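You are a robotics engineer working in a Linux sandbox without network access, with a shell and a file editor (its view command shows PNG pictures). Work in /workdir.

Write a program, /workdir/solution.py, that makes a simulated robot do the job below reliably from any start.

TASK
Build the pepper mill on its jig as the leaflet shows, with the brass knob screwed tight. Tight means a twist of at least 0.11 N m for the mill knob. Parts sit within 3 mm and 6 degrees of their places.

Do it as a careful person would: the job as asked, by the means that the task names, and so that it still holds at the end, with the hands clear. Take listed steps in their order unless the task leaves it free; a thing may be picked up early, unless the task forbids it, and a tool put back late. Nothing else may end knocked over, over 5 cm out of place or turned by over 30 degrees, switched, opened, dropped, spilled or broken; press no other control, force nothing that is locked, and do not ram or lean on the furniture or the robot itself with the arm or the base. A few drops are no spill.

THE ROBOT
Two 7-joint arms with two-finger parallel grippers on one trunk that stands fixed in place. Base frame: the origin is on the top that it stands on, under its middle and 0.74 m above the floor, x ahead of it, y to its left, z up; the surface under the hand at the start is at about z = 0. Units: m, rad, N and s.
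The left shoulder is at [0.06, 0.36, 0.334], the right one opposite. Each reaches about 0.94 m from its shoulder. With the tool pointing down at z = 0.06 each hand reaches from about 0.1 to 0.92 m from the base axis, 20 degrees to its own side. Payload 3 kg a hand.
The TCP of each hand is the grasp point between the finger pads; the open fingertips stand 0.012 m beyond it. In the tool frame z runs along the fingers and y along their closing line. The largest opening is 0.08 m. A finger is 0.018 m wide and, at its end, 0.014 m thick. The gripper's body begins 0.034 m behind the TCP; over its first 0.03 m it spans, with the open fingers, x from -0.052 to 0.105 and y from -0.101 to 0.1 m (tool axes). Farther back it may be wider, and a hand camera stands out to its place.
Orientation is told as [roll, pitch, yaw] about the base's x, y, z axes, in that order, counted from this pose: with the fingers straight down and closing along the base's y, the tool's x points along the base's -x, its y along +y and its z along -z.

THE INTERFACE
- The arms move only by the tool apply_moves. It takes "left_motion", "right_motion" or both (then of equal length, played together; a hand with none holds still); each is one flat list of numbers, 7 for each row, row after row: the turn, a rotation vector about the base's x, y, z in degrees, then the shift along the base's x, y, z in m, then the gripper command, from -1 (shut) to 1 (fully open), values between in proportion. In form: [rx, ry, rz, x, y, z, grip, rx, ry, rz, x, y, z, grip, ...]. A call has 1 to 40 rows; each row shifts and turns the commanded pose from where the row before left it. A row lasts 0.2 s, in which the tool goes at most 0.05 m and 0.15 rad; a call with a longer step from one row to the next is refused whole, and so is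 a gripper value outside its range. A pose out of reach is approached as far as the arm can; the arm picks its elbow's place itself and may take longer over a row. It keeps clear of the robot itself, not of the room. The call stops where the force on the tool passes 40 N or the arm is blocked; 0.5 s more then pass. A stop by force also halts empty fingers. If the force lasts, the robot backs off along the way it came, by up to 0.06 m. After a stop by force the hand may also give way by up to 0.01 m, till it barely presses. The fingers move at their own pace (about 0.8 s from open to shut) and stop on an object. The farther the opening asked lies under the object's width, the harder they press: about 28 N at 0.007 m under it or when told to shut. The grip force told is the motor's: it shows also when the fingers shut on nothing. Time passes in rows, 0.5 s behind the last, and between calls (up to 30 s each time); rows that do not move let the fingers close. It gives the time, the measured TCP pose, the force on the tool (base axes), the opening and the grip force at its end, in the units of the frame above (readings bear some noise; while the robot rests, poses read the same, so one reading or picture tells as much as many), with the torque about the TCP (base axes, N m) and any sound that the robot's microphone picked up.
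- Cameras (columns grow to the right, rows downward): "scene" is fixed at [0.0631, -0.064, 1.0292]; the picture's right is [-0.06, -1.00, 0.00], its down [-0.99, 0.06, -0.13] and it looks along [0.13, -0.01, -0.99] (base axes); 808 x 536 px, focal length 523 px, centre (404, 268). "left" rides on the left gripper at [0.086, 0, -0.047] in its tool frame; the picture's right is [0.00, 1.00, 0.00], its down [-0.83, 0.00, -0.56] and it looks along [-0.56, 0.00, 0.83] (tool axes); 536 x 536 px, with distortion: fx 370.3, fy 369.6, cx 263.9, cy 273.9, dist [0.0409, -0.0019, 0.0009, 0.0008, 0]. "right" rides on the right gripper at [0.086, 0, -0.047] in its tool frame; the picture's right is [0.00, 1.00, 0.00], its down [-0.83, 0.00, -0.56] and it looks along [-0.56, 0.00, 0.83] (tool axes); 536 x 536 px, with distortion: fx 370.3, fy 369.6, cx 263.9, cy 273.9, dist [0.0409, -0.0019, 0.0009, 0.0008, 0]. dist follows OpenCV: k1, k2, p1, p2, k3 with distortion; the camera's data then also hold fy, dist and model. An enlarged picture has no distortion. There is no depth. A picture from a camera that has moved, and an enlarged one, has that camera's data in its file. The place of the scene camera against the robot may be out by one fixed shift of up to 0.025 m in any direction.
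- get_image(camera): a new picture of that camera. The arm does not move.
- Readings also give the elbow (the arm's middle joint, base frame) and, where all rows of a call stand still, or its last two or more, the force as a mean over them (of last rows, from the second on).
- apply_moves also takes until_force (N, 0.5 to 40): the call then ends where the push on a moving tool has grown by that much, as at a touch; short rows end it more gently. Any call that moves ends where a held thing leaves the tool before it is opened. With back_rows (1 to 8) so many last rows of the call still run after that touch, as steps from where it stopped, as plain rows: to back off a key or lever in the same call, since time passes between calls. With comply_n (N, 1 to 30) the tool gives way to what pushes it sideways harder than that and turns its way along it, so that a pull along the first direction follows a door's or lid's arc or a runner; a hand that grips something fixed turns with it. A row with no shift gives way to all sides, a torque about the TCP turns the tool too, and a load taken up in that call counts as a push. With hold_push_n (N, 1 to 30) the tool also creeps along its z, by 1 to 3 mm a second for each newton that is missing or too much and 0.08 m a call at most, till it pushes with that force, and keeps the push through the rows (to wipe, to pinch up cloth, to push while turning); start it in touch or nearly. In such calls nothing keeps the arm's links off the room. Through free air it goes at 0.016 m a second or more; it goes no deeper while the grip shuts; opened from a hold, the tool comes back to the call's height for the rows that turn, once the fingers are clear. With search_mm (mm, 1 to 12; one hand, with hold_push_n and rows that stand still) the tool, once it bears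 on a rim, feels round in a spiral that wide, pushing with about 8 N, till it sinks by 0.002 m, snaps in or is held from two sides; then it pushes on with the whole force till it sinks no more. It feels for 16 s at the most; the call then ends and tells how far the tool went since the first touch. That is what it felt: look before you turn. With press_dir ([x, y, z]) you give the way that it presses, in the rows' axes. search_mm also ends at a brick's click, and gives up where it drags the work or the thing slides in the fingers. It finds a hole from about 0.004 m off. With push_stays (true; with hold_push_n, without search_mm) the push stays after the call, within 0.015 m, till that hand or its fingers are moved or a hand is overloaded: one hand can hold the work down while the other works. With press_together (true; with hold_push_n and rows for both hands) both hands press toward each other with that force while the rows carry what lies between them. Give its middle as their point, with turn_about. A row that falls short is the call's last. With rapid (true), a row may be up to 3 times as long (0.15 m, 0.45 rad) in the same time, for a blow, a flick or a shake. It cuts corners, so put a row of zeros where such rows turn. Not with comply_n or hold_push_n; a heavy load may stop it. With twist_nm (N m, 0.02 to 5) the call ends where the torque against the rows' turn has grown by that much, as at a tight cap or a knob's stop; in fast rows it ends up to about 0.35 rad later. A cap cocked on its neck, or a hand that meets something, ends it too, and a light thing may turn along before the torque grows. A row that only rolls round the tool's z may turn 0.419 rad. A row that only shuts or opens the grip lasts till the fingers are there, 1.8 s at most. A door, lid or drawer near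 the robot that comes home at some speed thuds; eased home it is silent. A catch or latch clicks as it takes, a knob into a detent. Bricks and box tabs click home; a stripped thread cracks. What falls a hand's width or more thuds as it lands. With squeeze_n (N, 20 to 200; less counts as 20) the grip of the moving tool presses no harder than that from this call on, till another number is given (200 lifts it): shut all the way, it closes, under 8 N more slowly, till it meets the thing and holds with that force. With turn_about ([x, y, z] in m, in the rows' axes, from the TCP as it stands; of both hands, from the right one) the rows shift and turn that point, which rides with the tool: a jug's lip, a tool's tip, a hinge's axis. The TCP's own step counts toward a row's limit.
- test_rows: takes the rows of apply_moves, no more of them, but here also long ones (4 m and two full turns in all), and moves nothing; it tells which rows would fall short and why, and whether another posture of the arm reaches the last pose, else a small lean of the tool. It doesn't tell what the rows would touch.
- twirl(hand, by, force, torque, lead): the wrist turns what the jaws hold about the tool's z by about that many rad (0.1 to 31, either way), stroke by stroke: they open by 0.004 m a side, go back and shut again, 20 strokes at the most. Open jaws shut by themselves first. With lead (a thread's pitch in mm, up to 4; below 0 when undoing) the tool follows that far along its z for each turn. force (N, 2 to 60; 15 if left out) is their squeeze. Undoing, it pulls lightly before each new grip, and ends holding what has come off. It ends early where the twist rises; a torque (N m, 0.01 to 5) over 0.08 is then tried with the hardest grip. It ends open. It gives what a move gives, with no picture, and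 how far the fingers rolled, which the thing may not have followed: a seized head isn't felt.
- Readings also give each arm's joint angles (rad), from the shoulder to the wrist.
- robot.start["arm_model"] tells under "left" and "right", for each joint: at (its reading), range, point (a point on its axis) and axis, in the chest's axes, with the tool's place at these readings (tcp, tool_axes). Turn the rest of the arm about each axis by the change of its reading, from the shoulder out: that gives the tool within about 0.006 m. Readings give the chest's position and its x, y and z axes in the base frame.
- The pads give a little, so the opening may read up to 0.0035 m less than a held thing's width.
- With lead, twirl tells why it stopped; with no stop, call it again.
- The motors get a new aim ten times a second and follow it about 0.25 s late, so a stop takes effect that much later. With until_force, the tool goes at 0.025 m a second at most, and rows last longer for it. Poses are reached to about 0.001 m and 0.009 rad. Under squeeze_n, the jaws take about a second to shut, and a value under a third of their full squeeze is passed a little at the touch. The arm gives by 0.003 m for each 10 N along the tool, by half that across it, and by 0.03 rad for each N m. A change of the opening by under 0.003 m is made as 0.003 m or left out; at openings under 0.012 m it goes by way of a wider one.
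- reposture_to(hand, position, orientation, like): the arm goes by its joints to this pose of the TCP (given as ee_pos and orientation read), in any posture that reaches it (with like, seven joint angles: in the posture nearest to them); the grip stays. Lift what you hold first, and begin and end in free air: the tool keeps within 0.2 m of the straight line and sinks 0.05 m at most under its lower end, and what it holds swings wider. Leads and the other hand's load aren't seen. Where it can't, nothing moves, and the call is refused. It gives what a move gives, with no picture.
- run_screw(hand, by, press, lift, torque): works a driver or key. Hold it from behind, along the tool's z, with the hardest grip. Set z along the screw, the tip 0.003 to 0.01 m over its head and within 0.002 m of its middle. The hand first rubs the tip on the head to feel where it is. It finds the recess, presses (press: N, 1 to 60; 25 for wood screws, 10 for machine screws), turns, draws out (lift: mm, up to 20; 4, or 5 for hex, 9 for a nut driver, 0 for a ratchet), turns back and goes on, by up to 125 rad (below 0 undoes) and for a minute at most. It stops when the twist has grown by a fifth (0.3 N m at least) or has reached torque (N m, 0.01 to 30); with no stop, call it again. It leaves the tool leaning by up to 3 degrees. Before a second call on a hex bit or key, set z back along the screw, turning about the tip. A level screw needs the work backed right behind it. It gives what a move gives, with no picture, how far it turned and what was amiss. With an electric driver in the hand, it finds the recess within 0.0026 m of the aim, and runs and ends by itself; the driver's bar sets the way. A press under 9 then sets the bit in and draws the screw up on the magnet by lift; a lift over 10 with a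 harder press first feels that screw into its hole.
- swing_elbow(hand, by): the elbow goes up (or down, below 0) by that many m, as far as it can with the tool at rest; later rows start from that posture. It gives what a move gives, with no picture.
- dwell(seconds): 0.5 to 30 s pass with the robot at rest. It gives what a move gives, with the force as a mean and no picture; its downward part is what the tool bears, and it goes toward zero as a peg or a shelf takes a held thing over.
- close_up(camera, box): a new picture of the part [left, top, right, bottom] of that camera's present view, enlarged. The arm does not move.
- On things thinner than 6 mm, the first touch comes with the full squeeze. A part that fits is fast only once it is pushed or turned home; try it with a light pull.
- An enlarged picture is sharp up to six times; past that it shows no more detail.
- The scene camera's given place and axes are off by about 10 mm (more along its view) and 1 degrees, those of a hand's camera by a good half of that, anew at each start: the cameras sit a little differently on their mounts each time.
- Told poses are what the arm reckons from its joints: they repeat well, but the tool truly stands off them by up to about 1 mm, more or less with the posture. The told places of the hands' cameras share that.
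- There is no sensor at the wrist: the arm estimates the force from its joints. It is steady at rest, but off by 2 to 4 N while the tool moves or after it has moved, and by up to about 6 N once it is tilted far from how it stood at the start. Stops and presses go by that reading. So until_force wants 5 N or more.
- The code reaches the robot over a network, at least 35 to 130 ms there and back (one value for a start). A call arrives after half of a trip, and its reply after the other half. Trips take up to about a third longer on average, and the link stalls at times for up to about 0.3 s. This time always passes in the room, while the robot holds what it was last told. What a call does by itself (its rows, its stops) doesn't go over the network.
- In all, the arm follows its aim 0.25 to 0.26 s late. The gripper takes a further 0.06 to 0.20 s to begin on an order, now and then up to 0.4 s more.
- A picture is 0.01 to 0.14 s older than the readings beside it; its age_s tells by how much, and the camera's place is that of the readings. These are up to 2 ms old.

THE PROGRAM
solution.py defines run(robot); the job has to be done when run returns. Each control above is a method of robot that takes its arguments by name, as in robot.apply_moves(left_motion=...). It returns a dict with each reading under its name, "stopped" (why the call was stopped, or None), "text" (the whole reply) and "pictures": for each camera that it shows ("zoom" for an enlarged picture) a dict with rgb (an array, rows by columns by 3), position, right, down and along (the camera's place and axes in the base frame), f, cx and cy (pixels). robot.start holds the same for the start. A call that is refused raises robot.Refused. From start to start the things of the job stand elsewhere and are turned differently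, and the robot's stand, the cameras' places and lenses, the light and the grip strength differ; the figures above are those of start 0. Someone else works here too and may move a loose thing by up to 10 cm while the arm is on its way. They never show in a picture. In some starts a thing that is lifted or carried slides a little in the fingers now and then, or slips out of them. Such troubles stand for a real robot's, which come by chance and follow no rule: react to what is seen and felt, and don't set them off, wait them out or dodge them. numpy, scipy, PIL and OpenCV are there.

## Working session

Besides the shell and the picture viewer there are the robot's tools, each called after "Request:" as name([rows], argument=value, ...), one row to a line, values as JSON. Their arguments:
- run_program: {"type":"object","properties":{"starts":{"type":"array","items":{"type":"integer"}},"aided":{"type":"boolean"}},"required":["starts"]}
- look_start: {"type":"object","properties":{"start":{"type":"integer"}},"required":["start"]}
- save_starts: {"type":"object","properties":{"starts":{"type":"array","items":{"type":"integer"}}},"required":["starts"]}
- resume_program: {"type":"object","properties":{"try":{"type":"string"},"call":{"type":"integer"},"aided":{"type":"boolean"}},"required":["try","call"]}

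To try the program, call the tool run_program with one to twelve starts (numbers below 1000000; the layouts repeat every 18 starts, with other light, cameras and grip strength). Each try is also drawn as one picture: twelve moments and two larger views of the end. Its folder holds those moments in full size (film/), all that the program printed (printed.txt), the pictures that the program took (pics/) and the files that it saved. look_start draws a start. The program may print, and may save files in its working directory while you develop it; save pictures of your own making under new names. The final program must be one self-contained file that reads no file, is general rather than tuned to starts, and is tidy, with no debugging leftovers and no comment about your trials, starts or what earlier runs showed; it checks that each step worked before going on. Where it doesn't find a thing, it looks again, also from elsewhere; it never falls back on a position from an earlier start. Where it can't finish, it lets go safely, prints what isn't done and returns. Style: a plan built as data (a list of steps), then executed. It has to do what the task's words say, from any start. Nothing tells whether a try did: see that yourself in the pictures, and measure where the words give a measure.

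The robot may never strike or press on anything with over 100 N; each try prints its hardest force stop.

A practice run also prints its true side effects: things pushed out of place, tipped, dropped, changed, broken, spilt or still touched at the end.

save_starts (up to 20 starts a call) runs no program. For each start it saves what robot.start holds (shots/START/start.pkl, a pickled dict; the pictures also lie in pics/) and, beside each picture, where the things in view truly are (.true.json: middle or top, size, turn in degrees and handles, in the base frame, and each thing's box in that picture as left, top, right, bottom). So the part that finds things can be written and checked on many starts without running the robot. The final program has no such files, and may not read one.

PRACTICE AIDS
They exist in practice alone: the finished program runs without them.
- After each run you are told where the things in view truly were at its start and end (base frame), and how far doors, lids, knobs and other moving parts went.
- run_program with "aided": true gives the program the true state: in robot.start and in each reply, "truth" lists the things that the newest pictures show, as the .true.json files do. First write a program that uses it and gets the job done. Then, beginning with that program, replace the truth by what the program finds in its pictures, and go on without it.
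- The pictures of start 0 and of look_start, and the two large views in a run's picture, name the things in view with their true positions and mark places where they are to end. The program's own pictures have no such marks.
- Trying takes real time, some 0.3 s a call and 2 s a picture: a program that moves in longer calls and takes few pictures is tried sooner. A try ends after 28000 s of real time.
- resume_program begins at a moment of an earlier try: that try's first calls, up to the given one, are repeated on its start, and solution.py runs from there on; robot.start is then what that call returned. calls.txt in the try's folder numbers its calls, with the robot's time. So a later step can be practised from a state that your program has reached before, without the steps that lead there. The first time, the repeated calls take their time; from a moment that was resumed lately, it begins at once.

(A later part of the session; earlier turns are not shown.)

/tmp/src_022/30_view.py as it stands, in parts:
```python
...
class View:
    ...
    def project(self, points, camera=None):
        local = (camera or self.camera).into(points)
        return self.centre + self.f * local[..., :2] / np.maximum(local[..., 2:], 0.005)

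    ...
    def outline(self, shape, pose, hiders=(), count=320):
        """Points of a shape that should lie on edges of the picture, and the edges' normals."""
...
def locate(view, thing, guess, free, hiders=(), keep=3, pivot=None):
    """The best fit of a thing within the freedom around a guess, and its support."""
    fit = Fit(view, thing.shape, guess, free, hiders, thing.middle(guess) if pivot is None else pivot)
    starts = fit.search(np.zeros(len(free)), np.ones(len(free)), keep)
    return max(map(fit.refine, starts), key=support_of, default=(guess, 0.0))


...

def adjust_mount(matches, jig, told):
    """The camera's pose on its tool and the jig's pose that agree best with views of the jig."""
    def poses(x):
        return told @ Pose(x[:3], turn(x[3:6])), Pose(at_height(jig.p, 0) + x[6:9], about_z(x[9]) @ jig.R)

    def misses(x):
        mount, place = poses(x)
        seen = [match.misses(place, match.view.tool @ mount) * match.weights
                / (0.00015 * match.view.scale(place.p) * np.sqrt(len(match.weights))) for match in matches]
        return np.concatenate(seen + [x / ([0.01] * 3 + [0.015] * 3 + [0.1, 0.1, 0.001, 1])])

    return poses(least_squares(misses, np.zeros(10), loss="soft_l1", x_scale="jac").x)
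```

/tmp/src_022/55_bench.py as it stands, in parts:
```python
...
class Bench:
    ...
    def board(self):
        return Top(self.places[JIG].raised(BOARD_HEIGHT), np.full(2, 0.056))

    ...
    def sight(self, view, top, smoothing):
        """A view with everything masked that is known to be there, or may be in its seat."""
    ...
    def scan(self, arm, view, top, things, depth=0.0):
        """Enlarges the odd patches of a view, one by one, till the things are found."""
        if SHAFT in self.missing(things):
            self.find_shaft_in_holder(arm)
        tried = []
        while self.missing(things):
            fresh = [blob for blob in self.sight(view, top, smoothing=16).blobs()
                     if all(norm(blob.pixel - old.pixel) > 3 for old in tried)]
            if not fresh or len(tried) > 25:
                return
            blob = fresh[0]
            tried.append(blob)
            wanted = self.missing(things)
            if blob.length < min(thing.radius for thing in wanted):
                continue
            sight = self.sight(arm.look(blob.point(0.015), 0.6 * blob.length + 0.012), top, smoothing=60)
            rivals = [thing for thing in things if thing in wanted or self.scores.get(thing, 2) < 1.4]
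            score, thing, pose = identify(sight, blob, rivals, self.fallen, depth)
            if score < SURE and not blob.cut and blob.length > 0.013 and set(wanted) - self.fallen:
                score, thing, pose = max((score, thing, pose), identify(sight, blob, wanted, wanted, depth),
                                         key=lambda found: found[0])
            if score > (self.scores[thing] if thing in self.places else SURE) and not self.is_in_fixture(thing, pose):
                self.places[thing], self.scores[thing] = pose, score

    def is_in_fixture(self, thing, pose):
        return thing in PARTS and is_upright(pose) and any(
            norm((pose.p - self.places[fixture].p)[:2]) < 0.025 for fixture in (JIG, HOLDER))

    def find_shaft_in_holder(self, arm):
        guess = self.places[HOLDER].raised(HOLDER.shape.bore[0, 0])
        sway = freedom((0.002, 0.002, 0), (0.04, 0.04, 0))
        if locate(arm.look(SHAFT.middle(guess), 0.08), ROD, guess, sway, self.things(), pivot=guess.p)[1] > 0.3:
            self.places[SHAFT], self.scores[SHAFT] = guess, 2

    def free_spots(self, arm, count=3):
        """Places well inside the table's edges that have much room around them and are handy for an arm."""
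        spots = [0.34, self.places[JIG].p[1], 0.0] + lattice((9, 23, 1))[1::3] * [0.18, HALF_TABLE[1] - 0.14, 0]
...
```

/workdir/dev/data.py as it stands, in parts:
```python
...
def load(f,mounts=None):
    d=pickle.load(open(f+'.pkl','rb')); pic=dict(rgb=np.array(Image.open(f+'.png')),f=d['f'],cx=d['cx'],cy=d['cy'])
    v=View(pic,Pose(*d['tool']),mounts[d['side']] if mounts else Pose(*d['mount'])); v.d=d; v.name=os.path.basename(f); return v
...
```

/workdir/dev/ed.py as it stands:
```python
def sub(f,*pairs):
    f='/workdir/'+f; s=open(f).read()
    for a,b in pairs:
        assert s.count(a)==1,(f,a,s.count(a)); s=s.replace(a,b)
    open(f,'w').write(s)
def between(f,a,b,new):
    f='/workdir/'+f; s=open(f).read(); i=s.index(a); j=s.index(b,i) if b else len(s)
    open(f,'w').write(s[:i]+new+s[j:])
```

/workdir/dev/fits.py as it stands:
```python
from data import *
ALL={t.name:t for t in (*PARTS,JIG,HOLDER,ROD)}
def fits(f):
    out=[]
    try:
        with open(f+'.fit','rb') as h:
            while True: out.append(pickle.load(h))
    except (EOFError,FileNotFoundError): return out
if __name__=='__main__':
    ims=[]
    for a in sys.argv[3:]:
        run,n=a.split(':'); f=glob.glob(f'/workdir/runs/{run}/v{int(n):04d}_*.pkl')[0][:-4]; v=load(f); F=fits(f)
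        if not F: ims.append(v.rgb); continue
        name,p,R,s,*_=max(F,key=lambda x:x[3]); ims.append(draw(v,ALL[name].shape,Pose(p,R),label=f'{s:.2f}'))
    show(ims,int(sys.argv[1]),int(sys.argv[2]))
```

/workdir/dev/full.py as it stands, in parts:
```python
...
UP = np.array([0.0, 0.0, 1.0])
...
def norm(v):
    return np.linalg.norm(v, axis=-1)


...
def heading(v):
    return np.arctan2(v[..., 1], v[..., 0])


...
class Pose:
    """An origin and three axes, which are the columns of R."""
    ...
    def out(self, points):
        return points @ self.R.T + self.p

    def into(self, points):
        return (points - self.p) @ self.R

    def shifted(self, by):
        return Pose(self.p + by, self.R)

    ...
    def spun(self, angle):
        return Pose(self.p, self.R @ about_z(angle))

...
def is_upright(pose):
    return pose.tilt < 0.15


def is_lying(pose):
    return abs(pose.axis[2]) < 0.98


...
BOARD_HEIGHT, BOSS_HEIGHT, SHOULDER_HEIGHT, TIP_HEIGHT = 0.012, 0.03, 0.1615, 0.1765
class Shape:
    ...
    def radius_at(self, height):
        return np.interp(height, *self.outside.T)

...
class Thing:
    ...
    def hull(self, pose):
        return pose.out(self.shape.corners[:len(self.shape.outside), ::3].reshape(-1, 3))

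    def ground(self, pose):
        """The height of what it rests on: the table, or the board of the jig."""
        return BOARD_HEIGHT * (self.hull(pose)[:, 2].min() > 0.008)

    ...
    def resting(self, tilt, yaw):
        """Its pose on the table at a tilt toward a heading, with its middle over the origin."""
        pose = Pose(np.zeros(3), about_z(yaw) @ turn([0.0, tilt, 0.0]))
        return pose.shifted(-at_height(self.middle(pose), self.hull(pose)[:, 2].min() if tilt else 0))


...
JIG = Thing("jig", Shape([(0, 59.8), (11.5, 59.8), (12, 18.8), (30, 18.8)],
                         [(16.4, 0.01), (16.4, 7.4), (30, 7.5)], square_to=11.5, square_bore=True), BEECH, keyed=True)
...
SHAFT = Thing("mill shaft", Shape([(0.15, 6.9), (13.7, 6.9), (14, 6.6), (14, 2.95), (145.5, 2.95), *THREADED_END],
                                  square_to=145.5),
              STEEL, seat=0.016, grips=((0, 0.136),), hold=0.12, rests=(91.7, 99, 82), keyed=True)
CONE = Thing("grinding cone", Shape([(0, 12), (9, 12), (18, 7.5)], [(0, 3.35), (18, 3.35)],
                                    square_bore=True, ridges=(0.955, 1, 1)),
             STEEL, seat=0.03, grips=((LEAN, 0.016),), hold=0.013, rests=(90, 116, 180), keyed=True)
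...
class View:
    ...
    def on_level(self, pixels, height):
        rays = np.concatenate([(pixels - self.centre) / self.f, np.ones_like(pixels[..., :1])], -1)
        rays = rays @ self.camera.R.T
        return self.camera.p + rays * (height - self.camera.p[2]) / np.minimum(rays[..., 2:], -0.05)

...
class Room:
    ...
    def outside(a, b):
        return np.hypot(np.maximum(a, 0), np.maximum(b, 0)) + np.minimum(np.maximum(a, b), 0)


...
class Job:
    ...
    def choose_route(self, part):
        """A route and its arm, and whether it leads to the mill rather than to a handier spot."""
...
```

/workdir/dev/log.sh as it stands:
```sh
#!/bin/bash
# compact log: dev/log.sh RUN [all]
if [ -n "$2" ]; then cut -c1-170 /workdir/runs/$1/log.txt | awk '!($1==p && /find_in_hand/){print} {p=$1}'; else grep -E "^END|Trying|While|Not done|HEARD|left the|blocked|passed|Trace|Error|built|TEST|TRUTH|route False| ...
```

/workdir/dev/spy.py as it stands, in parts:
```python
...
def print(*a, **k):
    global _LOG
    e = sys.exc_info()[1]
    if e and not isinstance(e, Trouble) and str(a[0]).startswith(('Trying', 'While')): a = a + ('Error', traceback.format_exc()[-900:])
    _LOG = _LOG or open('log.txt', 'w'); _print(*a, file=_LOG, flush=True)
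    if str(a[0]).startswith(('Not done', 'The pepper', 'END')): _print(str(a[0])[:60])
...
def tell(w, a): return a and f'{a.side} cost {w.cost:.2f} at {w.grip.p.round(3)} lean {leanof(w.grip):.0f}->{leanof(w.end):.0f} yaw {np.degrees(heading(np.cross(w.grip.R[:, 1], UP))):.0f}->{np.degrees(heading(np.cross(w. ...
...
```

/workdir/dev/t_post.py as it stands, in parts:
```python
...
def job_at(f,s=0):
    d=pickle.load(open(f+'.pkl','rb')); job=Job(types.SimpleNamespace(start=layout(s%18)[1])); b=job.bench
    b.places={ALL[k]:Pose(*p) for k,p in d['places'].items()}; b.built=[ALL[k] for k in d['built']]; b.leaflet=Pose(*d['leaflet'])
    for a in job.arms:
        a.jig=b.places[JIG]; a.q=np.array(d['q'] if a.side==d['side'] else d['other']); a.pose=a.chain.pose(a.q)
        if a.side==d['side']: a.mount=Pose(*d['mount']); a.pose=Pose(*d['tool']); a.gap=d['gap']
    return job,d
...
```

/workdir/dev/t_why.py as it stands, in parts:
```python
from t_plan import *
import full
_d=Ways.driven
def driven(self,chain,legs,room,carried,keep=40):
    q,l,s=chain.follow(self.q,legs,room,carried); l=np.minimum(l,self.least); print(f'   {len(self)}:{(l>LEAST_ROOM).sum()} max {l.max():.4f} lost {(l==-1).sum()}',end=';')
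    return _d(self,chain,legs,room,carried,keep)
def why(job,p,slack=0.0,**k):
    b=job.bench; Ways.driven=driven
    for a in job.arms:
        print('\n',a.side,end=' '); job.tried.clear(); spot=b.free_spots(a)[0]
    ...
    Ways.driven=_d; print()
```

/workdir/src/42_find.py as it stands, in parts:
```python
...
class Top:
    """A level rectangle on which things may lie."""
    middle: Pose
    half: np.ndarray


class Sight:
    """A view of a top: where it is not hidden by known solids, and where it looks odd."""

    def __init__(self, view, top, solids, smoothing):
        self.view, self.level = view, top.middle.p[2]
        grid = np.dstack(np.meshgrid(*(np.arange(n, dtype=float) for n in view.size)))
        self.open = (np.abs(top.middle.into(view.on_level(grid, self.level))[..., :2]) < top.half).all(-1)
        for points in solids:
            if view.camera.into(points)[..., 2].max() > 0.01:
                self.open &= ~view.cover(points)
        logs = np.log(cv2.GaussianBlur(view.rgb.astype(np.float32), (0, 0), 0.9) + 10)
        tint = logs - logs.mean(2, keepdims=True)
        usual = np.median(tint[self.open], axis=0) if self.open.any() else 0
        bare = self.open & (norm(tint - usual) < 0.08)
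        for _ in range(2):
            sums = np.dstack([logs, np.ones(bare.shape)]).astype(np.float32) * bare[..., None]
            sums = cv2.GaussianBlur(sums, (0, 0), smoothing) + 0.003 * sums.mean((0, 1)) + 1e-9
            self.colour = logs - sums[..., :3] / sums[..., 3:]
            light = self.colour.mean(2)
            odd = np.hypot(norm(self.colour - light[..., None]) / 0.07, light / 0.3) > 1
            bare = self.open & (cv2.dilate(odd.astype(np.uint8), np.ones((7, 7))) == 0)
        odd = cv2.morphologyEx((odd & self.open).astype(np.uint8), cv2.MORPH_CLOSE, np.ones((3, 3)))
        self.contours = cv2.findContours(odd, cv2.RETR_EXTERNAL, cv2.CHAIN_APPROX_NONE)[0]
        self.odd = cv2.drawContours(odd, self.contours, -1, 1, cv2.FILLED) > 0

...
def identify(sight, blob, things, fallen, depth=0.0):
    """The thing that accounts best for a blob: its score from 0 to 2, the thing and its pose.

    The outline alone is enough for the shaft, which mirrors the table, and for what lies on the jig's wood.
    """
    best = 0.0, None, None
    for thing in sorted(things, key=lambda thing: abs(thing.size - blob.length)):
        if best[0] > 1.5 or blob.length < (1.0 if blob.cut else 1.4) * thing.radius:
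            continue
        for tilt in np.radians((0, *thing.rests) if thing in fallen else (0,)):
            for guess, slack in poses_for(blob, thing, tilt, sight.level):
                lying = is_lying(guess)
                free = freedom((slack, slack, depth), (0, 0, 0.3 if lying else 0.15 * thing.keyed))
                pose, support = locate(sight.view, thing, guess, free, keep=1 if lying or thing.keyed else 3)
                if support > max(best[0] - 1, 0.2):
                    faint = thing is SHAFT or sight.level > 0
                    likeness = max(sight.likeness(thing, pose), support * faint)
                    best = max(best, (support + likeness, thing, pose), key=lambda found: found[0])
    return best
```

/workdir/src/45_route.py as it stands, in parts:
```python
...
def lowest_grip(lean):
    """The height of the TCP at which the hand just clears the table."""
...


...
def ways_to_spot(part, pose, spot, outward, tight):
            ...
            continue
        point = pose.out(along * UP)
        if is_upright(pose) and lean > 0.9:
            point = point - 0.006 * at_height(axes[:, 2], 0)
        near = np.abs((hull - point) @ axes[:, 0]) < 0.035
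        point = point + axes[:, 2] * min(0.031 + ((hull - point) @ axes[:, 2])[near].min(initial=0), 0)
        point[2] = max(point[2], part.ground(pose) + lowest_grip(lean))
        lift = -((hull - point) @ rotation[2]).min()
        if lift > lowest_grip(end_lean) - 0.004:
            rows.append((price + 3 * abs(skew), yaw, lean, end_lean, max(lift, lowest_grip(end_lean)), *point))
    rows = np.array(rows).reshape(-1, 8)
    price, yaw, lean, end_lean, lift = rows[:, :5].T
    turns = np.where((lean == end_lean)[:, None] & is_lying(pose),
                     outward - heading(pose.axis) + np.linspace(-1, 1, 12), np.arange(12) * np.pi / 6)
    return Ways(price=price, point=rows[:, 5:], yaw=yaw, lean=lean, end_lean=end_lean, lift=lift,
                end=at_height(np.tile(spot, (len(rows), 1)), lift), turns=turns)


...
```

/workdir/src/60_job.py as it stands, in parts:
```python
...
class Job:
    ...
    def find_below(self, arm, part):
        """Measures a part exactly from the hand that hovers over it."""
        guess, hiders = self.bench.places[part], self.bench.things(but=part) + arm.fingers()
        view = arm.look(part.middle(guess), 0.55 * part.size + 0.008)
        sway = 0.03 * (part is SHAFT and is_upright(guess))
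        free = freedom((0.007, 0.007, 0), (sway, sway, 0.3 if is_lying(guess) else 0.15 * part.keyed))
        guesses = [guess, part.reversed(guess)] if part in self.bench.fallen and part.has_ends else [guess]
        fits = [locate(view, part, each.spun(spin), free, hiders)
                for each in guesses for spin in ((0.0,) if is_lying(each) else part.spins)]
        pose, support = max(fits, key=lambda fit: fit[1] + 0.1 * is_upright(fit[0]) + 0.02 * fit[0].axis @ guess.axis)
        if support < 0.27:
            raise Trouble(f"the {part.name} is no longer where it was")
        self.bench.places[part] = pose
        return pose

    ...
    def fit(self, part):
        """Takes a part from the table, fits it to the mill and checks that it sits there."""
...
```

```bash
cd /workdir && cat > /tmp/e.py <<'EOF'
import sys; sys.path.insert(0,'dev')
from ed import *
sub('src/30_view.py',
('''def adjust_mount(''','''def likeliest(view, thing, fits, hiders):
    """Of rival fits, the one that accounts for the greatest length of edges; in doubt, an upright one."""
    outlines = [view.project(pose.out(view.outline(thing.shape, pose, hiders)[0])) for pose, _ in fits]
    lengths = np.array([len(line) > 1 and len(line) * np.median(norm(np.diff(line, axis=0))) for line in outlines])
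    return fits[np.argmax([(support - 0.3) * length + 0.02 * lengths.max() * is_upright(pose)
                           for (pose, support), length in zip(fits, lengths)])]


def adjust_mount('''))
sub('src/60_job.py',
('''        fits = [locate(view, part, each.spun(spin), free, hiders)
                for each in guesses for spin in ((0.0,) if is_lying(each) else part.spins)]
        pose, support = max(fits, key=lambda fit: fit[1] + 0.1 * is_upright(fit[0]) + 0.02 * fit[0].axis @ guess.axis)
''','''        spins = (0.0,) if is_lying(guess) else part.spins
        fits = [max((locate(view, part, each.spun(spin), free, hiders) for spin in spins), key=support_of)
                for each in guesses]
        pose, support = likeliest(view, part, fits, hiders)
'''))
EOF
python3 /tmp/e.py && dev/build.sh; dev/log.sh 023_start118 all | grep -A32 "== fit the mill body" | cut -c1-150; dev/log.sh 023_start114 all | grep -A60 "== fit the mill shaft" | cut -c1-150
```

```text
== fit the mill body t=762 call 423
  route True right cost 0.32 at [ 0.465 -0.265  0.04 ] lean 42->42 yaw -120->-60 end [ 0.341 -0.181  0.104]
  v0430_find_below mill body sup 0.49 d [-0.5 -1.8  0. ] err [ 0.6 -1.4  0. ] tilt 0/0
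  v0438_find_in_hand mill body sup 0.07 d [ 0.3 -0.3  0. ] err [ 1.3 -3.3 -0.8] tilt 0/22
  v0439_find_entry mill shaft sup 0.56 d [ 0.1  0.7 -0. ] err [ 0.7 -0.1  0.3] tilt 0/0 dyaw 2
  v0439_find_entry mill shaft sup 0.56 d [ 0.1  0.7 -0. ] err [ 0.7 -0.1  0.3] tilt 0/0 dyaw 2
   [442] STOP stopped in row 25 (right hand): touch [1.0, 0.7, 0.2] [0.339, -0.1759, 0.1158]
  v0443_find_in_hand mill body sup 0.26 d [-0.8  0.3 -0.1] err [ 1.4 -4.4  7.3] tilt 2/13
   [446] STOP stopped in row 3 (right hand): touch [0.9, -0.8, -0.3] [0.3393, -0.1768, 0.1156]
   [449] STOP stopped in row 4 (right hand): touch [-0.1, -0.3, 0.4] [0.3401, -0.1779, 0.1154]
   [452] STOP stopped in row 3 (right hand): touch [1.3, 0.1, -0.2] [0.3388, -0.1767, 0.1152]
   [455] STOP stopped in row 4 (right hand): touch [1.9, 0.5, 0.7] [0.3403, -0.1766, 0.1152]
   [458] STOP stopped in row 4 (right hand): touch [1.1, 0.3, 1.0] [0.3391, -0.1769, 0.1148]
   [461] STOP stopped in row 3 (right hand): touch [1.5, 1.3, -0.1] [0.3401, -0.1793, 0.1145]
   [464] STOP stopped in row 3 (right hand): touch [0.4, -0.1, 1.1] [0.3385, -0.1758, 0.1147]
   [467] STOP stopped in row 4 (right hand): touch [0.9, -0.1, -0.1] [0.3391, -0.177, 0.1145]
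   [470] STOP stopped in row 3 (right hand): touch [1.0, -0.2, -1.4] [0.3396, -0.1772, 0.1144]
   [473] STOP stopped in row 4 (right hand): touch [1.3, 0.3, -0.2] [0.3406, -0.1792, 0.1137]
   [476] STOP stopped in row 3 (right hand): touch [1.1, -0.1, 2.4] [0.338, -0.1744, 0.1143]
Trying to fit the mill body: the mill body doesn't go on.
   [482] STOP stopped in row 7 (right hand): touch [1.9, 0.5, -1.3] [0.4674, -0.2633, 0.0418]
  survey t=859
   [492] TRUTH mill body [0.469, -0.26, 0.03] tilt 0 yaw 134.0
  v0494_scan blob [0.353 0.181] 33 -> drive plate 1.53 err [0.8 0.9 0.3] tilt 0/0 dyaw -1 1s
  v0495_scan blob [0.616 0.338] 11 -> None 0s
  v0496_scan blob [ 0.481 -0.261] 75 -> mill body 1.73 err [0.7 0.9 0. ] tilt 0/0 1s
  v0497_scan blob [ 0.373 -0.543] 70 -> mill head 1.62 err [ 2.5 -0.   0.3] tilt 0/0 0s
  v0498_scan blob [ 0.154 -0.469] 30 -> mill knob 1.53 err [ 1.4 -0.1  0.3] tilt 0/0 0s
  route True right cost 1.00 at [ 0.47  -0.259  0.04 ] lean 42->42 yaw -120->-60 end [ 0.341 -0.181  0.104]
  v0506_find_below mill body sup 0.45 d [-0.2 -2.1  0. ] err [ 0.5 -1.2  0. ] tilt 0/0
  v0506_find_below mill body sup 0.23 d [-0.5 -2.3  0. ] err [ 0.3 -1.4  0. ] tilt 180/0
   INJECT mill body [ 0.457 -0.254  0.23 ] thread
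   [513] HEARD thud
== fit the mill shaft t=96 call 70
  route True right cost 0.31 at [0.37  0.261 0.142] lean 0->0 yaw 90->90 end [ 0.291 -0.031  0.152]
  v0078_find_below mill shaft sup 0.62 d [ 1.9 -1.5  0. ] err [ 1.4 -0.6  0.4] tilt 1/0 dyaw -2
  v0078_find_below mill shaft sup 0.49 d [ 1.5 -0.7  0. ] err [1.  0.1 0.4] tilt 0/0 dyaw 6
  v0078_find_below mill shaft sup 0.59 d [ 1.8 -1.9  0. ] err [ 1.3 -1.1  0.3] tilt 0/0 dyaw -7
  v0085_find_in_hand mill shaft sup 0.84 d [ 0.3  0.9 -0. ] err [ 0.9 -0.3 -0.2] tilt 0/0 dyaw -1
  v0086_find_entry jig sup 0.71 d [0.4 0.2 0. ] 
   INJECT mill shaft [ 0.291 -0.03   0.216] thread
Trying to fit the mill shaft: injected.
  survey t=158
   [97] TRUTH mill shaft [0.323, -0.065, 0.016] tilt 92 yaw 82.0
  v0099_find_shaft_in_holder shaft's rod sup 0.10 d [-0.8 -4.8 -0.1] 
  v0100_scan blob [0.124 0.148] 83 -> mill body 1.68 err [-0.4  0.7  0. ] tilt 0/0 0s
  v0101_scan blob [0.185 0.026] 35 -> guide bush 1.51 err [-1.1  1.5 -0.3] tilt 0/0 2s
  v0102_scan blob [0.321 0.177] 32 -> drive plate 1.35 err [-0.8  1.1  0.3] tilt 0/0 dyaw -0 4s
  v0103_scan blob [ 0.397 -0.042] 30 -> grinding cone 1.44 err [-1.5 -0.2  0. ] tilt 0/0 dyaw 2 3s
  v0104_scan blob [ 0.378 -0.076] 43 -> mill shaft 1.44 err [ 14.3  -7.1 -11. ] tilt 92/92 dyaw 0 3s
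  v0105_scan blob [0.398 0.345] 14 -> spring 1.28 err [ 0.4  1.1 -0.5] tilt 0/0 0s
  v0106_scan blob [ 0.308 -0.151] 56c -> mill knob 0.22 err [146.   37.1   0.3] tilt 0/0 2s
  v0107_scan blob [0.13  0.182] 41c -> None 2s
  v0108_scan blob [ 0.31  -0.165] 66 -> mill foot 1.55 err [1.3 0.3 0. ] tilt 0/0 0s
  v0109_scan blob [ 0.254 -0.37 ] 62 -> mill head 1.71 err [ 1.4 -0.2  0.3] tilt 0/0 0s
  v0110_scan blob [ 0.056 -0.189] 48 -> grinding ring 1.74 err [ 0.6 -0.3  0. ] tilt 0/0 0s
  v0111_scan blob [ 0.145 -0.189] 28 -> mill knob 1.47 err [ 0.7 -0.6  0.3] tilt 0/0 1s
Trying to fit the mill shaft: neither hand can get at the mill shaft.
  survey t=165
  v0114_find_shaft_in_holder shaft's rod sup 0.12 d [-0.9 -4.5 -0. ] 
  v0115_scan blob [0.124 0.15 ] 83 -> mill body 1.68 err [-0.4  0.8  0. ] tilt 0/0 0s
  v0116_scan blob [0.185 0.026] 33 -> guide bush 1.51 err [-1.1  1.5 -0.3] tilt 0/0 1s
  v0117_scan blob [0.322 0.178] 33 -> drive plate 1.35 err [-0.7  1.1  0.3] tilt 0/0 dyaw 1 4s
  v0118_scan blob [ 0.397 -0.042] 30 -> grinding cone 1.43 err [-1.5 -0.2  0. ] tilt 0/0 dyaw 1 3s
  v0119_scan blob [ 0.378 -0.077] 41 -> mill shaft 1.51 err [  9.5  -6.5 -11. ] tilt 92/92 dyaw 0 3s
  v0120_scan blob [0.397 0.344] 14 -> spring 1.30 err [ 0.4  1.1 -0.5] tilt 0/0 0s
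  v0121_scan blob [ 0.307 -0.151] 56c -> mill knob 0.27 err [148.6  39.3   0.3] tilt 0/0 2s
  v0122_scan blob [0.132 0.182] 44c -> None 2s
  v0123_scan blob [ 0.309 -0.166] 67 -> mill foot 1.56 err [1.3 0.3 0. ] tilt 0/0 0s
  v0124_scan blob [ 0.254 -0.37 ] 62 -> mill head 1.70 err [ 1.4 -0.2  0.3] tilt 0/0 0s
  v0125_scan blob [ 0.056 -0.189] 48 -> grinding ring 1.75 err [ 0.6 -0.3  0. ] tilt 0/0 0s
  v0126_scan blob [ 0.145 -0.189] 28 -> mill knob 1.47 err [ 0.7 -0.6  0.3] tilt 0/0 1s
Trying to fit the mill shaft: neither hand can get at the mill shaft.
  survey t=165
  v0129_find_shaft_in_holder shaft's rod sup 0.12 d [-1.  -4.6 -0. ] 
  v0130_scan blob [0.125 0.149] 84 -> mill body 1.70 err [-0.4  0.7  0. ] tilt 0/0 0s
  v0131_scan blob [0.185 0.027] 35 -> guide bush 1.51 err [-1.1  1.5 -0.3] tilt 0/0 2s
  v0132_scan blob [0.321 0.177] 33 -> drive plate 1.36 err [-0.8  1.1  0.3] tilt 0/0 dyaw -1 4s
  v0133_scan blob [ 0.397 -0.042] 30 -> grinding cone 1.44 err [-1.5 -0.2  0. ] tilt 0/0 dyaw 1 3s
  v0134_scan blob [ 0.377 -0.078] 41 -> mill shaft 1.50 err [  9.2  -6.5 -11. ] tilt 92/92 dyaw 0 4s
  v0135_scan blob [0.398 0.344] 14 -> spring 1.30 err [ 0.4  1.2 -0.5] tilt 0/0 0s
  v0136_scan blob [ 0.307 -0.151] 56c -> mill knob 0.23 err [145.3  36.3   0.3] tilt 0/0 2s
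  v0137_scan blob [0.674 0.233] 12c -> None 0s
  v0138_scan blob [0.132 0.182] 42c -> None 2s
  v0139_scan blob [ 0.31  -0.165] 67 -> mill foot 1.56 err [1.3 0.3 0. ] tilt 0/0 0s
  v0140_scan blob [ 0.254 -0.371] 63 -> mill head 1.66 err [ 1.4 -0.2  0.3] tilt 0/0 0s
  v0141_scan blob [ 0.056 -0.189] 48 -> grinding ring 1.74 err [ 0.6 -0.3  0. ] tilt 0/0 0s
  v0142_scan blob [ 0.145 -0.189] 28 -> mill knob 1.47 err [ 0.7 -0.6  0.3] tilt 0/0 1s
Trying to fit the mill shaft: neither hand can get at the mill shaft.
  survey t=165
  v0145_find_shaft_in_holder shaft's rod sup 0.12 d [-0.9 -4.5 -0.1] 
  v0146_scan blob [0.124 0.15 ] 84 -> mill body 1.70 err [-0.5  0.7  0. ] tilt 0/0 0s
  v0147_scan blob [0.185 0.026] 33 -> guide bush 1.51 err [-1.1  1.5 -0.3] tilt 0/0 2s
  v0148_scan blob [0.321 0.177] 33 -> drive plate 1.35 err [-0.8  1.1  0.3] tilt 0/0 dyaw -1 4s
```

```bash
cd /workdir && for r in runs/01[6-9]* runs/02[0-3]*; do [ -f $r/log.txt ] && grep -E "left the tool" $r/log.txt | while read l; do n=$(echo "$l" | sed 's/.*\[\([0-9]*\)\] STOP.*/\1/'); p=$(awk -v n="[$n]" '/^== /{s=$0} /find_below|find_in_hand|find_entry|route/{last=$1 " " $2} $1==n && /STOP/{print s, last; exit}' $r/log.txt | sed 's/== fit the //; s/t=.*call [0-9]*//'); echo "$(basename $r) $p $(echo "$l" | sed 's/.*\] \[/[/') $(echo "$l" | grep -o 'row [0-9]*')"; done; done | cut -c1-130; echo; grep -h "Trying" runs/01[6-9]*/log.txt runs/02[0-2]*/log.txt | sed 's/Trying to //' | sort | uniq -c | sort -rn | head -50
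```

```text
018_start42 == topple drive plate  v0078_find_below drive [0.3247, 0.1678, 0.0808] row 5
019_start50 drive plate  v0383_find_below drive [0.2634, 0.4027, 0.0804] row 4
021_start56 mill foot  v0239_find_below mill [0.2414, -0.5374, 0.1161] row 4
021_start56 mill knob  v0500_find_below mill [0.3684, -0.3082, 0.078] row 4
021_start56 mill knob  v0559_find_below mill [0.3857, -0.5635, 0.0803] row 4
021_start57 mill foot  v0231_find_below mill [0.4189, 0.0982, 0.1164] row 4
021_start57 mill head  v0316_find_below mill [0.1297, -0.0369, 0.1833] row 4
021_start58 drive plate  v0320_find_below drive [0.4853, 0.2893, 0.1629] row 4
021_start58 drive plate  v0346_find_below drive [0.4408, 0.1335, 0.2043] row 5
021_start64 drive plate  v0310_find_below drive [0.3522, 0.1816, 0.0784] row 4
021_start64 drive plate  v0337_find_below drive [0.3526, 0.178, 0.2038] row 6
021_start64 drive plate  v0423_find_below drive [0.3204, 0.2602, 0.0772] row 4
021_start64 drive plate  v0449_find_below drive [0.3207, 0.2577, 0.0779] row 4
021_start70 mill shaft  v0084_find_entry jig [0.34, -0.0797, 0.216] row 4
021_start70 mill foot  v0377_find_below mill [0.124, -0.0622, 0.1166] row 4
022_start100 drive plate  v0341_find_below drive [0.3523, 0.1799, 0.0806] row 4
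022_start106 mill body  v0299_find_below mill [0.3334, 0.0842, 0.2091] row 5
022_start106 mill body  v0328_find_below mill [0.1008, 0.1119, 0.0526] row 2
022_start107 mill head  v0368_find_below mill [0.1435, -0.0521, 0.1565] row 4
023_start116 mill knob  v0455_find_below mill [0.3501, -0.1189, 0.1696] row 4
023_start117 mill shaft  v0079_find_below mill [0.4198, 0.2091, 0.2072] row 4
023_start118 grinding ring  v0131_find_below grinding [0.3565, -0.3402, 0.081] row 4
023_start118 spring  v0227_find_below spring [0.2057, -0.1934, 0.0871] row 1
023_start118 drive plate  v0664_find_below drive [0.3529, 0.1814, 0.0814] row 4
023_start120 mill body  v0445_find_below mill [0.2635, 0.206, 0.1053] row 4
023_start123 mill head  v0767_find_in_hand mill [0.4995, 0.4581, 0.2114] row 27

      8 fit the drive plate: the drive plate slipped out of the fingers.
      6 fit the mill body: neither hand can get at the mill body.
      6 fit the grinding cone: the grinding cone can't be brought to a handy place.
      5 fit the mill head: the mill head is neither in its seat nor on the table.
      3 fit the mill foot: the mill foot slipped out of the fingers.
      2 topple mill knob: no drop.
      2 topple mill foot: no drop.
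      2 topple grinding ring: no drop.
      2 fit the mill knob: the mill knob slipped out of the fingers.
      2 fit the mill head: the mill head slipped out of the fingers.
      2 fit the mill head: the mill head is no longer where it was.
      2 fit the mill foot: the fingers missed the mill foot.
      2 fit the mill body: the mill body slipped out of the fingers.
      2 fit the grinding cone: the grinding cone is no longer where it was.
      1 topple mill foot: the right hand met something on its way down.
      1 topple guide bush: no drop.
      1 topple drive plate: the drive plate slipped out of the fingers.
      1 topple drive plate: no drop.
      1 stand up grinding cone: the grinding cone is no longer where it was.
      1 fit the mill shaft: the mill shaft slipped out of the fingers.
      1 fit the mill head: something on the table has been moved.
      1 fit the guide bush: the fingers missed the guide bush.
      1 fit the drive plate: the fingers missed the drive plate.
```

```bash
cd /workdir && grep -h "blob.*-> mill shaft" runs/01[6-9]*/log.txt runs/02[0-3]*/log.txt | awk '{for(i=1;i<=NF;i++) if($i=="shaft" && $(i+1)>0.8){print; break}}' | cut -c1-130 | sort -t'>' -k2 | awk 'NR%2' | head -60; dev/log.sh 023_start119 all | grep -B2 -A8 "blob.*cone" | tail -30 | cut -c1-150
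```

```text
  v0192_scan blob [0.411 0.434] 15 -> mill shaft 0.81 err [-0.1  0.5  0.3] tilt 0/0 dyaw -0 2s
  v0565_scan blob [0.171 0.038] 15 -> mill shaft 0.82 err [0.  0.7 0.3] tilt 0/0 dyaw 0 2s
  v0511_scan blob [ 0.193 -0.002] 26 -> mill shaft 0.82 err [1.6 0.1 0.3] tilt 0/0 dyaw -1 4s
  v0598_scan blob [ 0.194 -0.001] 26 -> mill shaft 0.82 err [1.6 0.1 0.3] tilt 0/0 dyaw -1 5s
  v0694_scan blob [ 0.193 -0.001] 26 -> mill shaft 0.82 err [1.7 0.3 0.3] tilt 0/0 dyaw -1 4s
  v0198_scan blob [0.725 0.126] 14c -> mill shaft 0.83 err [ 354.  -232.5  -65.2] tilt 99/0 dyaw -4 3s
  v0627_scan blob [0.295 0.499] 17 -> mill shaft 0.84  4s
  v0646_scan blob [ 0.193 -0.001] 26 -> mill shaft 0.85 err [1.6 0.3 0.3] tilt 0/0 dyaw -1 5s
  v0127_scan blob [0.723 0.234] 12c -> mill shaft 0.89 err [394.6 242.1 -78. ] tilt 82/0 dyaw 6 2s
  v0543_scan blob [0.194 0.   ] 19 -> mill shaft 0.96 err [ 0.9 -0.1  0.3] tilt 0/0 dyaw -2 2s
  v0213_scan blob [0.38 0.39] 29 -> mill shaft 1.08 err [0.2 0.4 0.3] tilt 0/0 dyaw 1 3s
  v0102_scan blob [0.319 0.236] 22 -> mill shaft 1.11 err [0.8 0.5 0.3] tilt 0/0 dyaw 0 2s
  v0458_scan blob [0.382 0.18 ] 161 -> mill shaft 1.16  15s
  v0186_scan blob [0.281 0.203] 35 -> mill shaft 1.16 err [-0.2 -1.2  0.3] tilt 0/0 dyaw 1 3s
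  v0637_scan blob [0.308 0.149] 160 -> mill shaft 1.20 err [ 0.1 -1.6 -0. ] tilt 92/92 dyaw -0 19s
  v0144_scan blob [0.527 0.372] 153 -> mill shaft 1.29 err [-0.6  0.9 -0. ] tilt 92/92 dyaw 0 4s
  v0100_scan blob [ 0.235 -0.131] 93 -> mill shaft 1.36 err [17.6  2.8 -6. ] tilt 92/97 dyaw -3 5s
  v0104_scan blob [ 0.378 -0.076] 43 -> mill shaft 1.44 err [ 14.3  -7.1 -11. ] tilt 92/92 dyaw 0 3s
  v0134_scan blob [ 0.377 -0.078] 41 -> mill shaft 1.50 err [  9.2  -6.5 -11. ] tilt 92/92 dyaw 0 4s
  v0165_scan blob [ 0.376 -0.078] 39 -> mill shaft 1.53 err [  8.2  -6.4 -11. ] tilt 92/92 dyaw 0 4s
  v0215_scan blob [ 0.378 -0.078] 44 -> mill shaft 1.56 err [-3.6  0.6 -1.2] tilt 99/92 dyaw -4 4s
  v0724_scan blob [ 0.382 -0.258] 158 -> mill shaft 1.59 err [-1.1 -0.4 -0. ] tilt 92/92 dyaw -0 2s
  v0204_scan blob [0.418 0.163] 33 -> drive plate 1.45 err [-0.6 -0.2  0.3] tilt 0/0 dyaw 1 5s
  v0205_scan blob [ 0.454 -0.025] 34 -> mill knob 1.47 err [-0.2 -0.6  0.3] tilt 0/0 5s
  v0206_scan blob [0.244 0.266] 15 -> spring 1.57 err [ 0.4 -0.4 -0.5] tilt 0/0 0s
  v0207_scan blob [ 0.123 -0.141] 33c -> guide bush 0.69 err [-0.9 -0.1 -0.3] tilt 0/0 4s
  v0208_scan blob [0.341 0.087] 109c -> grinding cone 0.62 err [  1.5  -4.  -12. ] tilt 0/0 dyaw 2 7s
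  v0209_scan blob [0.725 0.223] 12c -> None 4s
  v0210_scan blob [ 0.474 -0.338] 75 -> mill foot 1.56 err [ 1.1 -0.5  0. ] tilt 0/0 0s
  v0211_scan blob [ 0.286 -0.138] 64 -> mill head 1.67 err [ 0.7 -0.4  0.3] tilt 0/0 0s
  v0212_scan blob [ 0.125 -0.141] 32 -> guide bush 1.55 err [ 1.  -1.  -0.3] tilt 0/0 4s
  v0213_scan blob [0.382 0.097] 20c -> grinding cone 1.12 err [  2.7   7.4 -12. ] tilt 0/0 dyaw 1 4s
Trying to fit the grinding cone: neither hand can get at the grinding cone.
  survey t=215
  v0216_scan blob [0.504 0.28 ] 75 -> mill body 1.68 err [ 0.8 -0.1  0. ] tilt 0/0 0s
  v0217_scan blob [ 0.284 -0.143] 62 -> mill head 0.92 err [-1.4  4.4  0.3] tilt 0/0 6s
  v0217_scan blob [ 0.284 -0.143] 62 -> mill head 0.99 err [-0.3  7.1  3.9] tilt 30/0 18s
  v0218_scan blob [ 0.438 -0.134] 50 -> grinding ring 1.71 err [-0.9 -1.   0. ] tilt 0/0 0s
  v0219_scan blob [0.418 0.162] 33 -> drive plate 1.46 err [-0.6 -0.2  0.3] tilt 0/0 dyaw 1 5s
  v0220_scan blob [ 0.454 -0.025] 34 -> mill knob 1.48 err [-0.2 -0.6  0.3] tilt 0/0 4s
  v0221_scan blob [0.244 0.266] 16 -> spring 1.57 err [ 0.4 -0.4 -0.5] tilt 0/0 0s
  v0222_scan blob [ 0.123 -0.141] 33c -> guide bush 0.69 err [-0.9 -0.1 -0.3] tilt 0/0 4s
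  v0223_scan blob [0.341 0.087] 109c -> grinding cone 0.62 err [  1.5  -4.  -12. ] tilt 0/0 dyaw 2 6s
  v0224_scan blob [0.725 0.223] 12c -> None 4s
  v0225_scan blob [0.497 0.31 ] 27c -> grinding cone 0.47 err [114.6 235.3 -10.6] tilt 116/0 dyaw 34 3s
  v0226_scan blob [ 0.473 -0.339] 75 -> mill foot 1.55 err [ 1.1 -0.4  0. ] tilt 0/0 0s
  v0227_scan blob [ 0.286 -0.138] 64 -> mill head 1.67 err [ 0.7 -0.4  0.3] tilt 0/0 0s
  v0228_scan blob [ 0.125 -0.141] 32 -> guide bush 1.55 err [ 1.  -1.  -0.3] tilt 0/0 4s
  v0229_scan blob [0.381 0.097] 19c -> grinding cone 1.11 err [  2.7   7.4 -12. ] tilt 0/0 dyaw 1 4s
Trying to fit the grinding cone: neither hand can get at the grinding cone.
Not done: fit the grinding cone; fit the grinding ring; fit the spring; fit the guide bush; fit the mill foot; fit the mill body; fit the mill head; f
END t=790 calls 233
```

```bash
cd /workdir && dev/log.sh 023_start114 all | grep -v "blob.*-> \(mill [bfhk]\|g\|d\|s\|None\)" | tail -32 | cut -c1-150; cd dev; python3 fits.py 4 330 023_start114:104 023_start114:215 023_start119:213 023_start118:438
```

```text
  v0104_scan blob [ 0.378 -0.076] 43 -> mill shaft 1.44 err [ 14.3  -7.1 -11. ] tilt 92/92 dyaw 0 3s
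Trying to fit the mill shaft: neither hand can get at the mill shaft.
  survey t=165
  v0114_find_shaft_in_holder shaft's rod sup 0.12 d [-0.9 -4.5 -0. ] 
  v0119_scan blob [ 0.378 -0.077] 41 -> mill shaft 1.51 err [  9.5  -6.5 -11. ] tilt 92/92 dyaw 0 3s
Trying to fit the mill shaft: neither hand can get at the mill shaft.
  survey t=165
  v0129_find_shaft_in_holder shaft's rod sup 0.12 d [-1.  -4.6 -0. ] 
  v0134_scan blob [ 0.377 -0.078] 41 -> mill shaft 1.50 err [  9.2  -6.5 -11. ] tilt 92/92 dyaw 0 4s
Trying to fit the mill shaft: neither hand can get at the mill shaft.
  survey t=165
  v0145_find_shaft_in_holder shaft's rod sup 0.12 d [-0.9 -4.5 -0.1] 
  v0150_scan blob [ 0.376 -0.078] 39 -> mill shaft 1.58 err [  6.7  -6.2 -11. ] tilt 92/92 dyaw 0 3s
Trying to fit the mill shaft: neither hand can get at the mill shaft.
  survey t=165
  v0160_find_shaft_in_holder shaft's rod sup 0.12 d [-0.1 -5.  -0.1] 
  v0165_scan blob [ 0.376 -0.078] 39 -> mill shaft 1.53 err [  8.2  -6.4 -11. ] tilt 92/92 dyaw 0 4s
Trying to fit the mill shaft: neither hand can get at the mill shaft.
  survey t=165
  v0175_find_shaft_in_holder shaft's rod sup 0.11 d [-0.7 -3.5 -0. ] 
  v0180_scan blob [ 0.377 -0.076] 40 -> mill shaft 1.64 err [ 1.9 -0.4 -1.2] tilt 99/92 dyaw -4 3s
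  route False right cost 10.81 at [ 0.308 -0.052  0.036] lean 45->45 yaw 142->83 end [ 0.42  -0.451  0.036]
  v0195_find_below mill shaft sup 0.73 d [ 1.3 -0.5  0. ] err [ 3.2 -0.9 -1.2] tilt 99/92 dyaw 0
Trying to fit the mill shaft: the fingers missed the mill shaft.
  survey t=377
  v0210_find_shaft_in_holder shaft's rod sup 0.09 d [-1.1 -5.1 -0.1] 
  v0215_scan blob [ 0.378 -0.078] 44 -> mill shaft 1.56 err [-3.6  0.6 -1.2] tilt 99/92 dyaw -4 4s
  route False left cost 12.15 at [ 0.303 -0.051  0.036] lean 45->45 yaw 142->-153 end [0.52  0.329 0.036]
  v0231_find_below mill shaft sup 0.88 d [ 3.   0.2 -0. ] err [-0.6  0.8 -1.2] tilt 99/92 dyaw 0
Trying to fit the mill shaft: the fingers missed the mill shaft.
Not done: fit the mill shaft; fit the grinding cone; fit the grinding ring; fit the spring; fit the guide bush; fit the mill foot; fit the mill body; 
END t=457 calls 242
```

View /tmp/m.png

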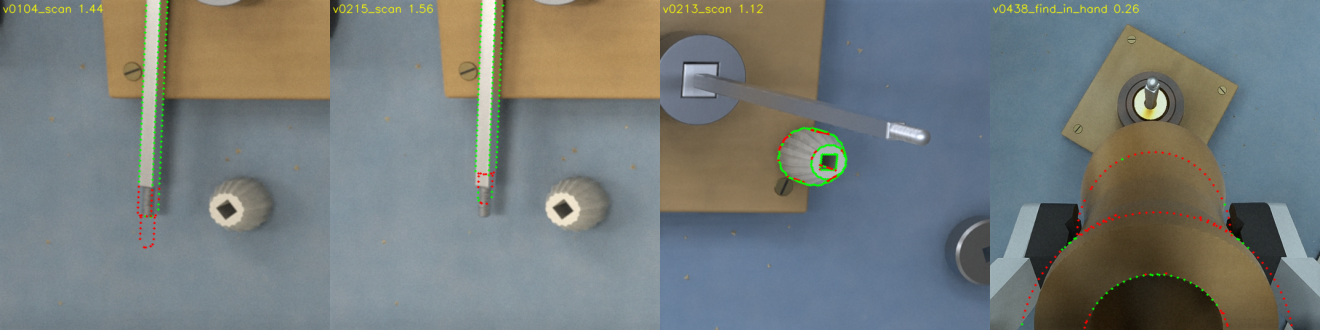

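```bash
cd /workdir && cat > /tmp/e.py <<'EOF'
import sys; sys.path.insert(0,'dev')
from ed import *
sub('src/42_find.py',
('''    half: np.ndarray

''','''    half: np.ndarray

    def spans(self, points):
        return (np.abs(self.middle.into(points)[..., :2]) < self.half).all(-1)

'''),
('''(np.abs(top.middle.into(view.on_level(grid, self.level))[..., :2]) < top.half).all(-1)''','''top.spans(view.on_level(grid, self.level))'''),
('''blob.length < (1.0 if blob.cut else 1.4) * thing.radius:''','''blob.length < max((1.0 if blob.cut else 1.4) * thing.radius, thing.height / 8):'''),
)
sub('src/55_bench.py',
('''                self.places[thing], self.scores[thing] = pose, score

''','''                self.places[thing], self.scores[thing] = pose, score
                if thing in self.fallen:
                    self.places[thing] = self.settled(sight.view, thing, pose)

    def settled(self, view, part, pose):
        """A part that seems to be inside the jig's board rests on it, and so is nearer to the camera."""
        seeming = part.middle(pose)
        level = part.resting(np.radians(part.rests[0]), heading(pose.axis)) if part is SHAFT else pose
        middle = view.on_level(view.project(seeming), part.middle(level)[2] - part.ground(level) + BOARD_HEIGHT)
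        inside = self.board.spans(np.vstack([part.hull(pose), seeming])).any()
        over = replace(self.board, half=JIG.shape.outside[0, 1]).spans(middle)
        return level.shifted(middle - part.middle(level)) if inside and over else pose

'''))
sub('src/45_route.py',
('''        if lift > lowest_grip(end_lean) - 0.004:
''','''        reaches = norm(point - pose.out(along * UP)) < part.shape.radius_at(along) + 0.011
        if reaches and lift > lowest_grip(end_lean) - 0.004:
'''))
EOF
python3 /tmp/e.py && dev/build.sh; cd dev; cat > t_board.py <<'EOF'
from t_post import *
from t_why import why
from fits import fits
for run,n,part in (('023_start114',104,SHAFT),('023_start114',215,SHAFT),('023_start119',213,CONE)):
    f=glob.glob(f'/workdir/runs/{run}/v{n:04d}_*.pkl')[0][:-4]; job,d=job_at(f,int(run[9:])); v=load(f); b=job.bench
    _,p,R,s,*_=max(fits(f),key=lambda x:x[3]); pose=b.settled(v,part,Pose(p,R)); print(part.name,part.middle(pose),d['truth'].get(part.name,{}).get('centre'),np.degrees(pose.tilt))
    b.places[part]=pose
    try: w,a,m=job.choose_route(part); print(m,tell(w,a),w.grip.p)
    except Trouble as e: print(e); why(job,part,.006,tight=True)
EOF
python3 t_board.py; cat t_hand.py | head -30
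```

```text
mill shaft [ 0.336 -0.066  0.017] [0.323, -0.065, 0.016] 91.7
False left cost 9.15 lean 10->10 yaw -8 end [0.5   0.349 0.015] [ 0.336 -0.066  0.027]
mill shaft [ 0.319 -0.063  0.017] [0.323, -0.065, 0.016] 91.7
False left cost 9.16 lean 10->10 yaw -12 end [0.5   0.349 0.015] [ 0.319 -0.063  0.027]
grinding cone [0.375 0.077 0.021] [0.374, 0.076, 0.021] 0.0
False left cost 0.99 lean 10->10 yaw 0 end [0.52  0.459 0.016] [0.375 0.077 0.028]
from data import *
import re
def fingers(tool,gap): return [(FINGER,tool@Pose(np.array([0,s*(gap/2+.007),-.049]),about_z(QUARTER))) for s in(-1,1)]
R3=('010_start1','010_start3','010_start11'); ims=[]
for run in R3:
    M=mounts(run); T=first_truth(run); txt=open(f'/workdir/runs/{run}/printed.txt').read()
    for p in PARTS:
        n=p.name.replace(' ','-'); fh=files(run,'held-'+n)
        if not fh: continue
        hv=load(files(run,'hover-'+n)[0],M); v=load(fh[0],M); tp=tpose(T[p.name])
        sec=txt.split('== '+p.name)[1]; off=np.array([float(x) for x in re.search(r'gripped \w+ [\d.]+ \[(.*?)\]',sec).group(1).split()])
        hid=[(HOLDER.shape,Pose(at_height(tp.p,0)))] if p is SHAFT else []
        pose,s0=locate(hv,p.shape,[tp.shifted([.002,-.001,0])],freedom((.006,.006,0),(.03*(p is SHAFT),.03*(p is SHAFT),.25*p.keyed)),hid)
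        inv=Pose(pose.p+p.height*UP,pose.R@turn([np.pi,0,0])); _,si=locate(hv,p.shape,[inv],freedom((.002,.002,0)),keep=1)
        tool=Pose(hv.tool.p-HOVER*UP+off,hv.tool.R)
        held=tool.inverse()@pose; held.p[1]*=0
        guess=v.tool@held; hid=fingers(v.tool,v.d['gap']); t0=time.time()
        frame=np.c_[np.cross(v.tool.R[:,1],UP),v.tool.R[:,1],UP]
        free=freedom((.002,.0015,.008),(.02,.08,.1*p.keyed),frame)
        fit,s1=locate(v,p.shape,[guess],free,hid,keep=3)
        t=v.d['truth'].get(p.name)
        print(f'{run[4:]:8}{n:14} hover {s0:.2f} inv {si:.2f} err {((pose.p-tp.p)*1000)[:2].round(1)} dyaw {np.degrees(wrap(pose.yaw-tp.yaw)):.0f} | held {s1:.2f} d {((fit.p-guess.p)@frame*1000).round(1)} rot {np.degrees(turn_between(guess.R,fit.R)@frame).round(1)} vs truth',t and ((p.middle(fit)-t['centre'])@frame*1000).round(1),t and t['tilt'],f'{time.time()-t0:.1f}s')
        ims.append(draw(v,p.shape,fit,hid))
show(ims[:20],5,400)
```

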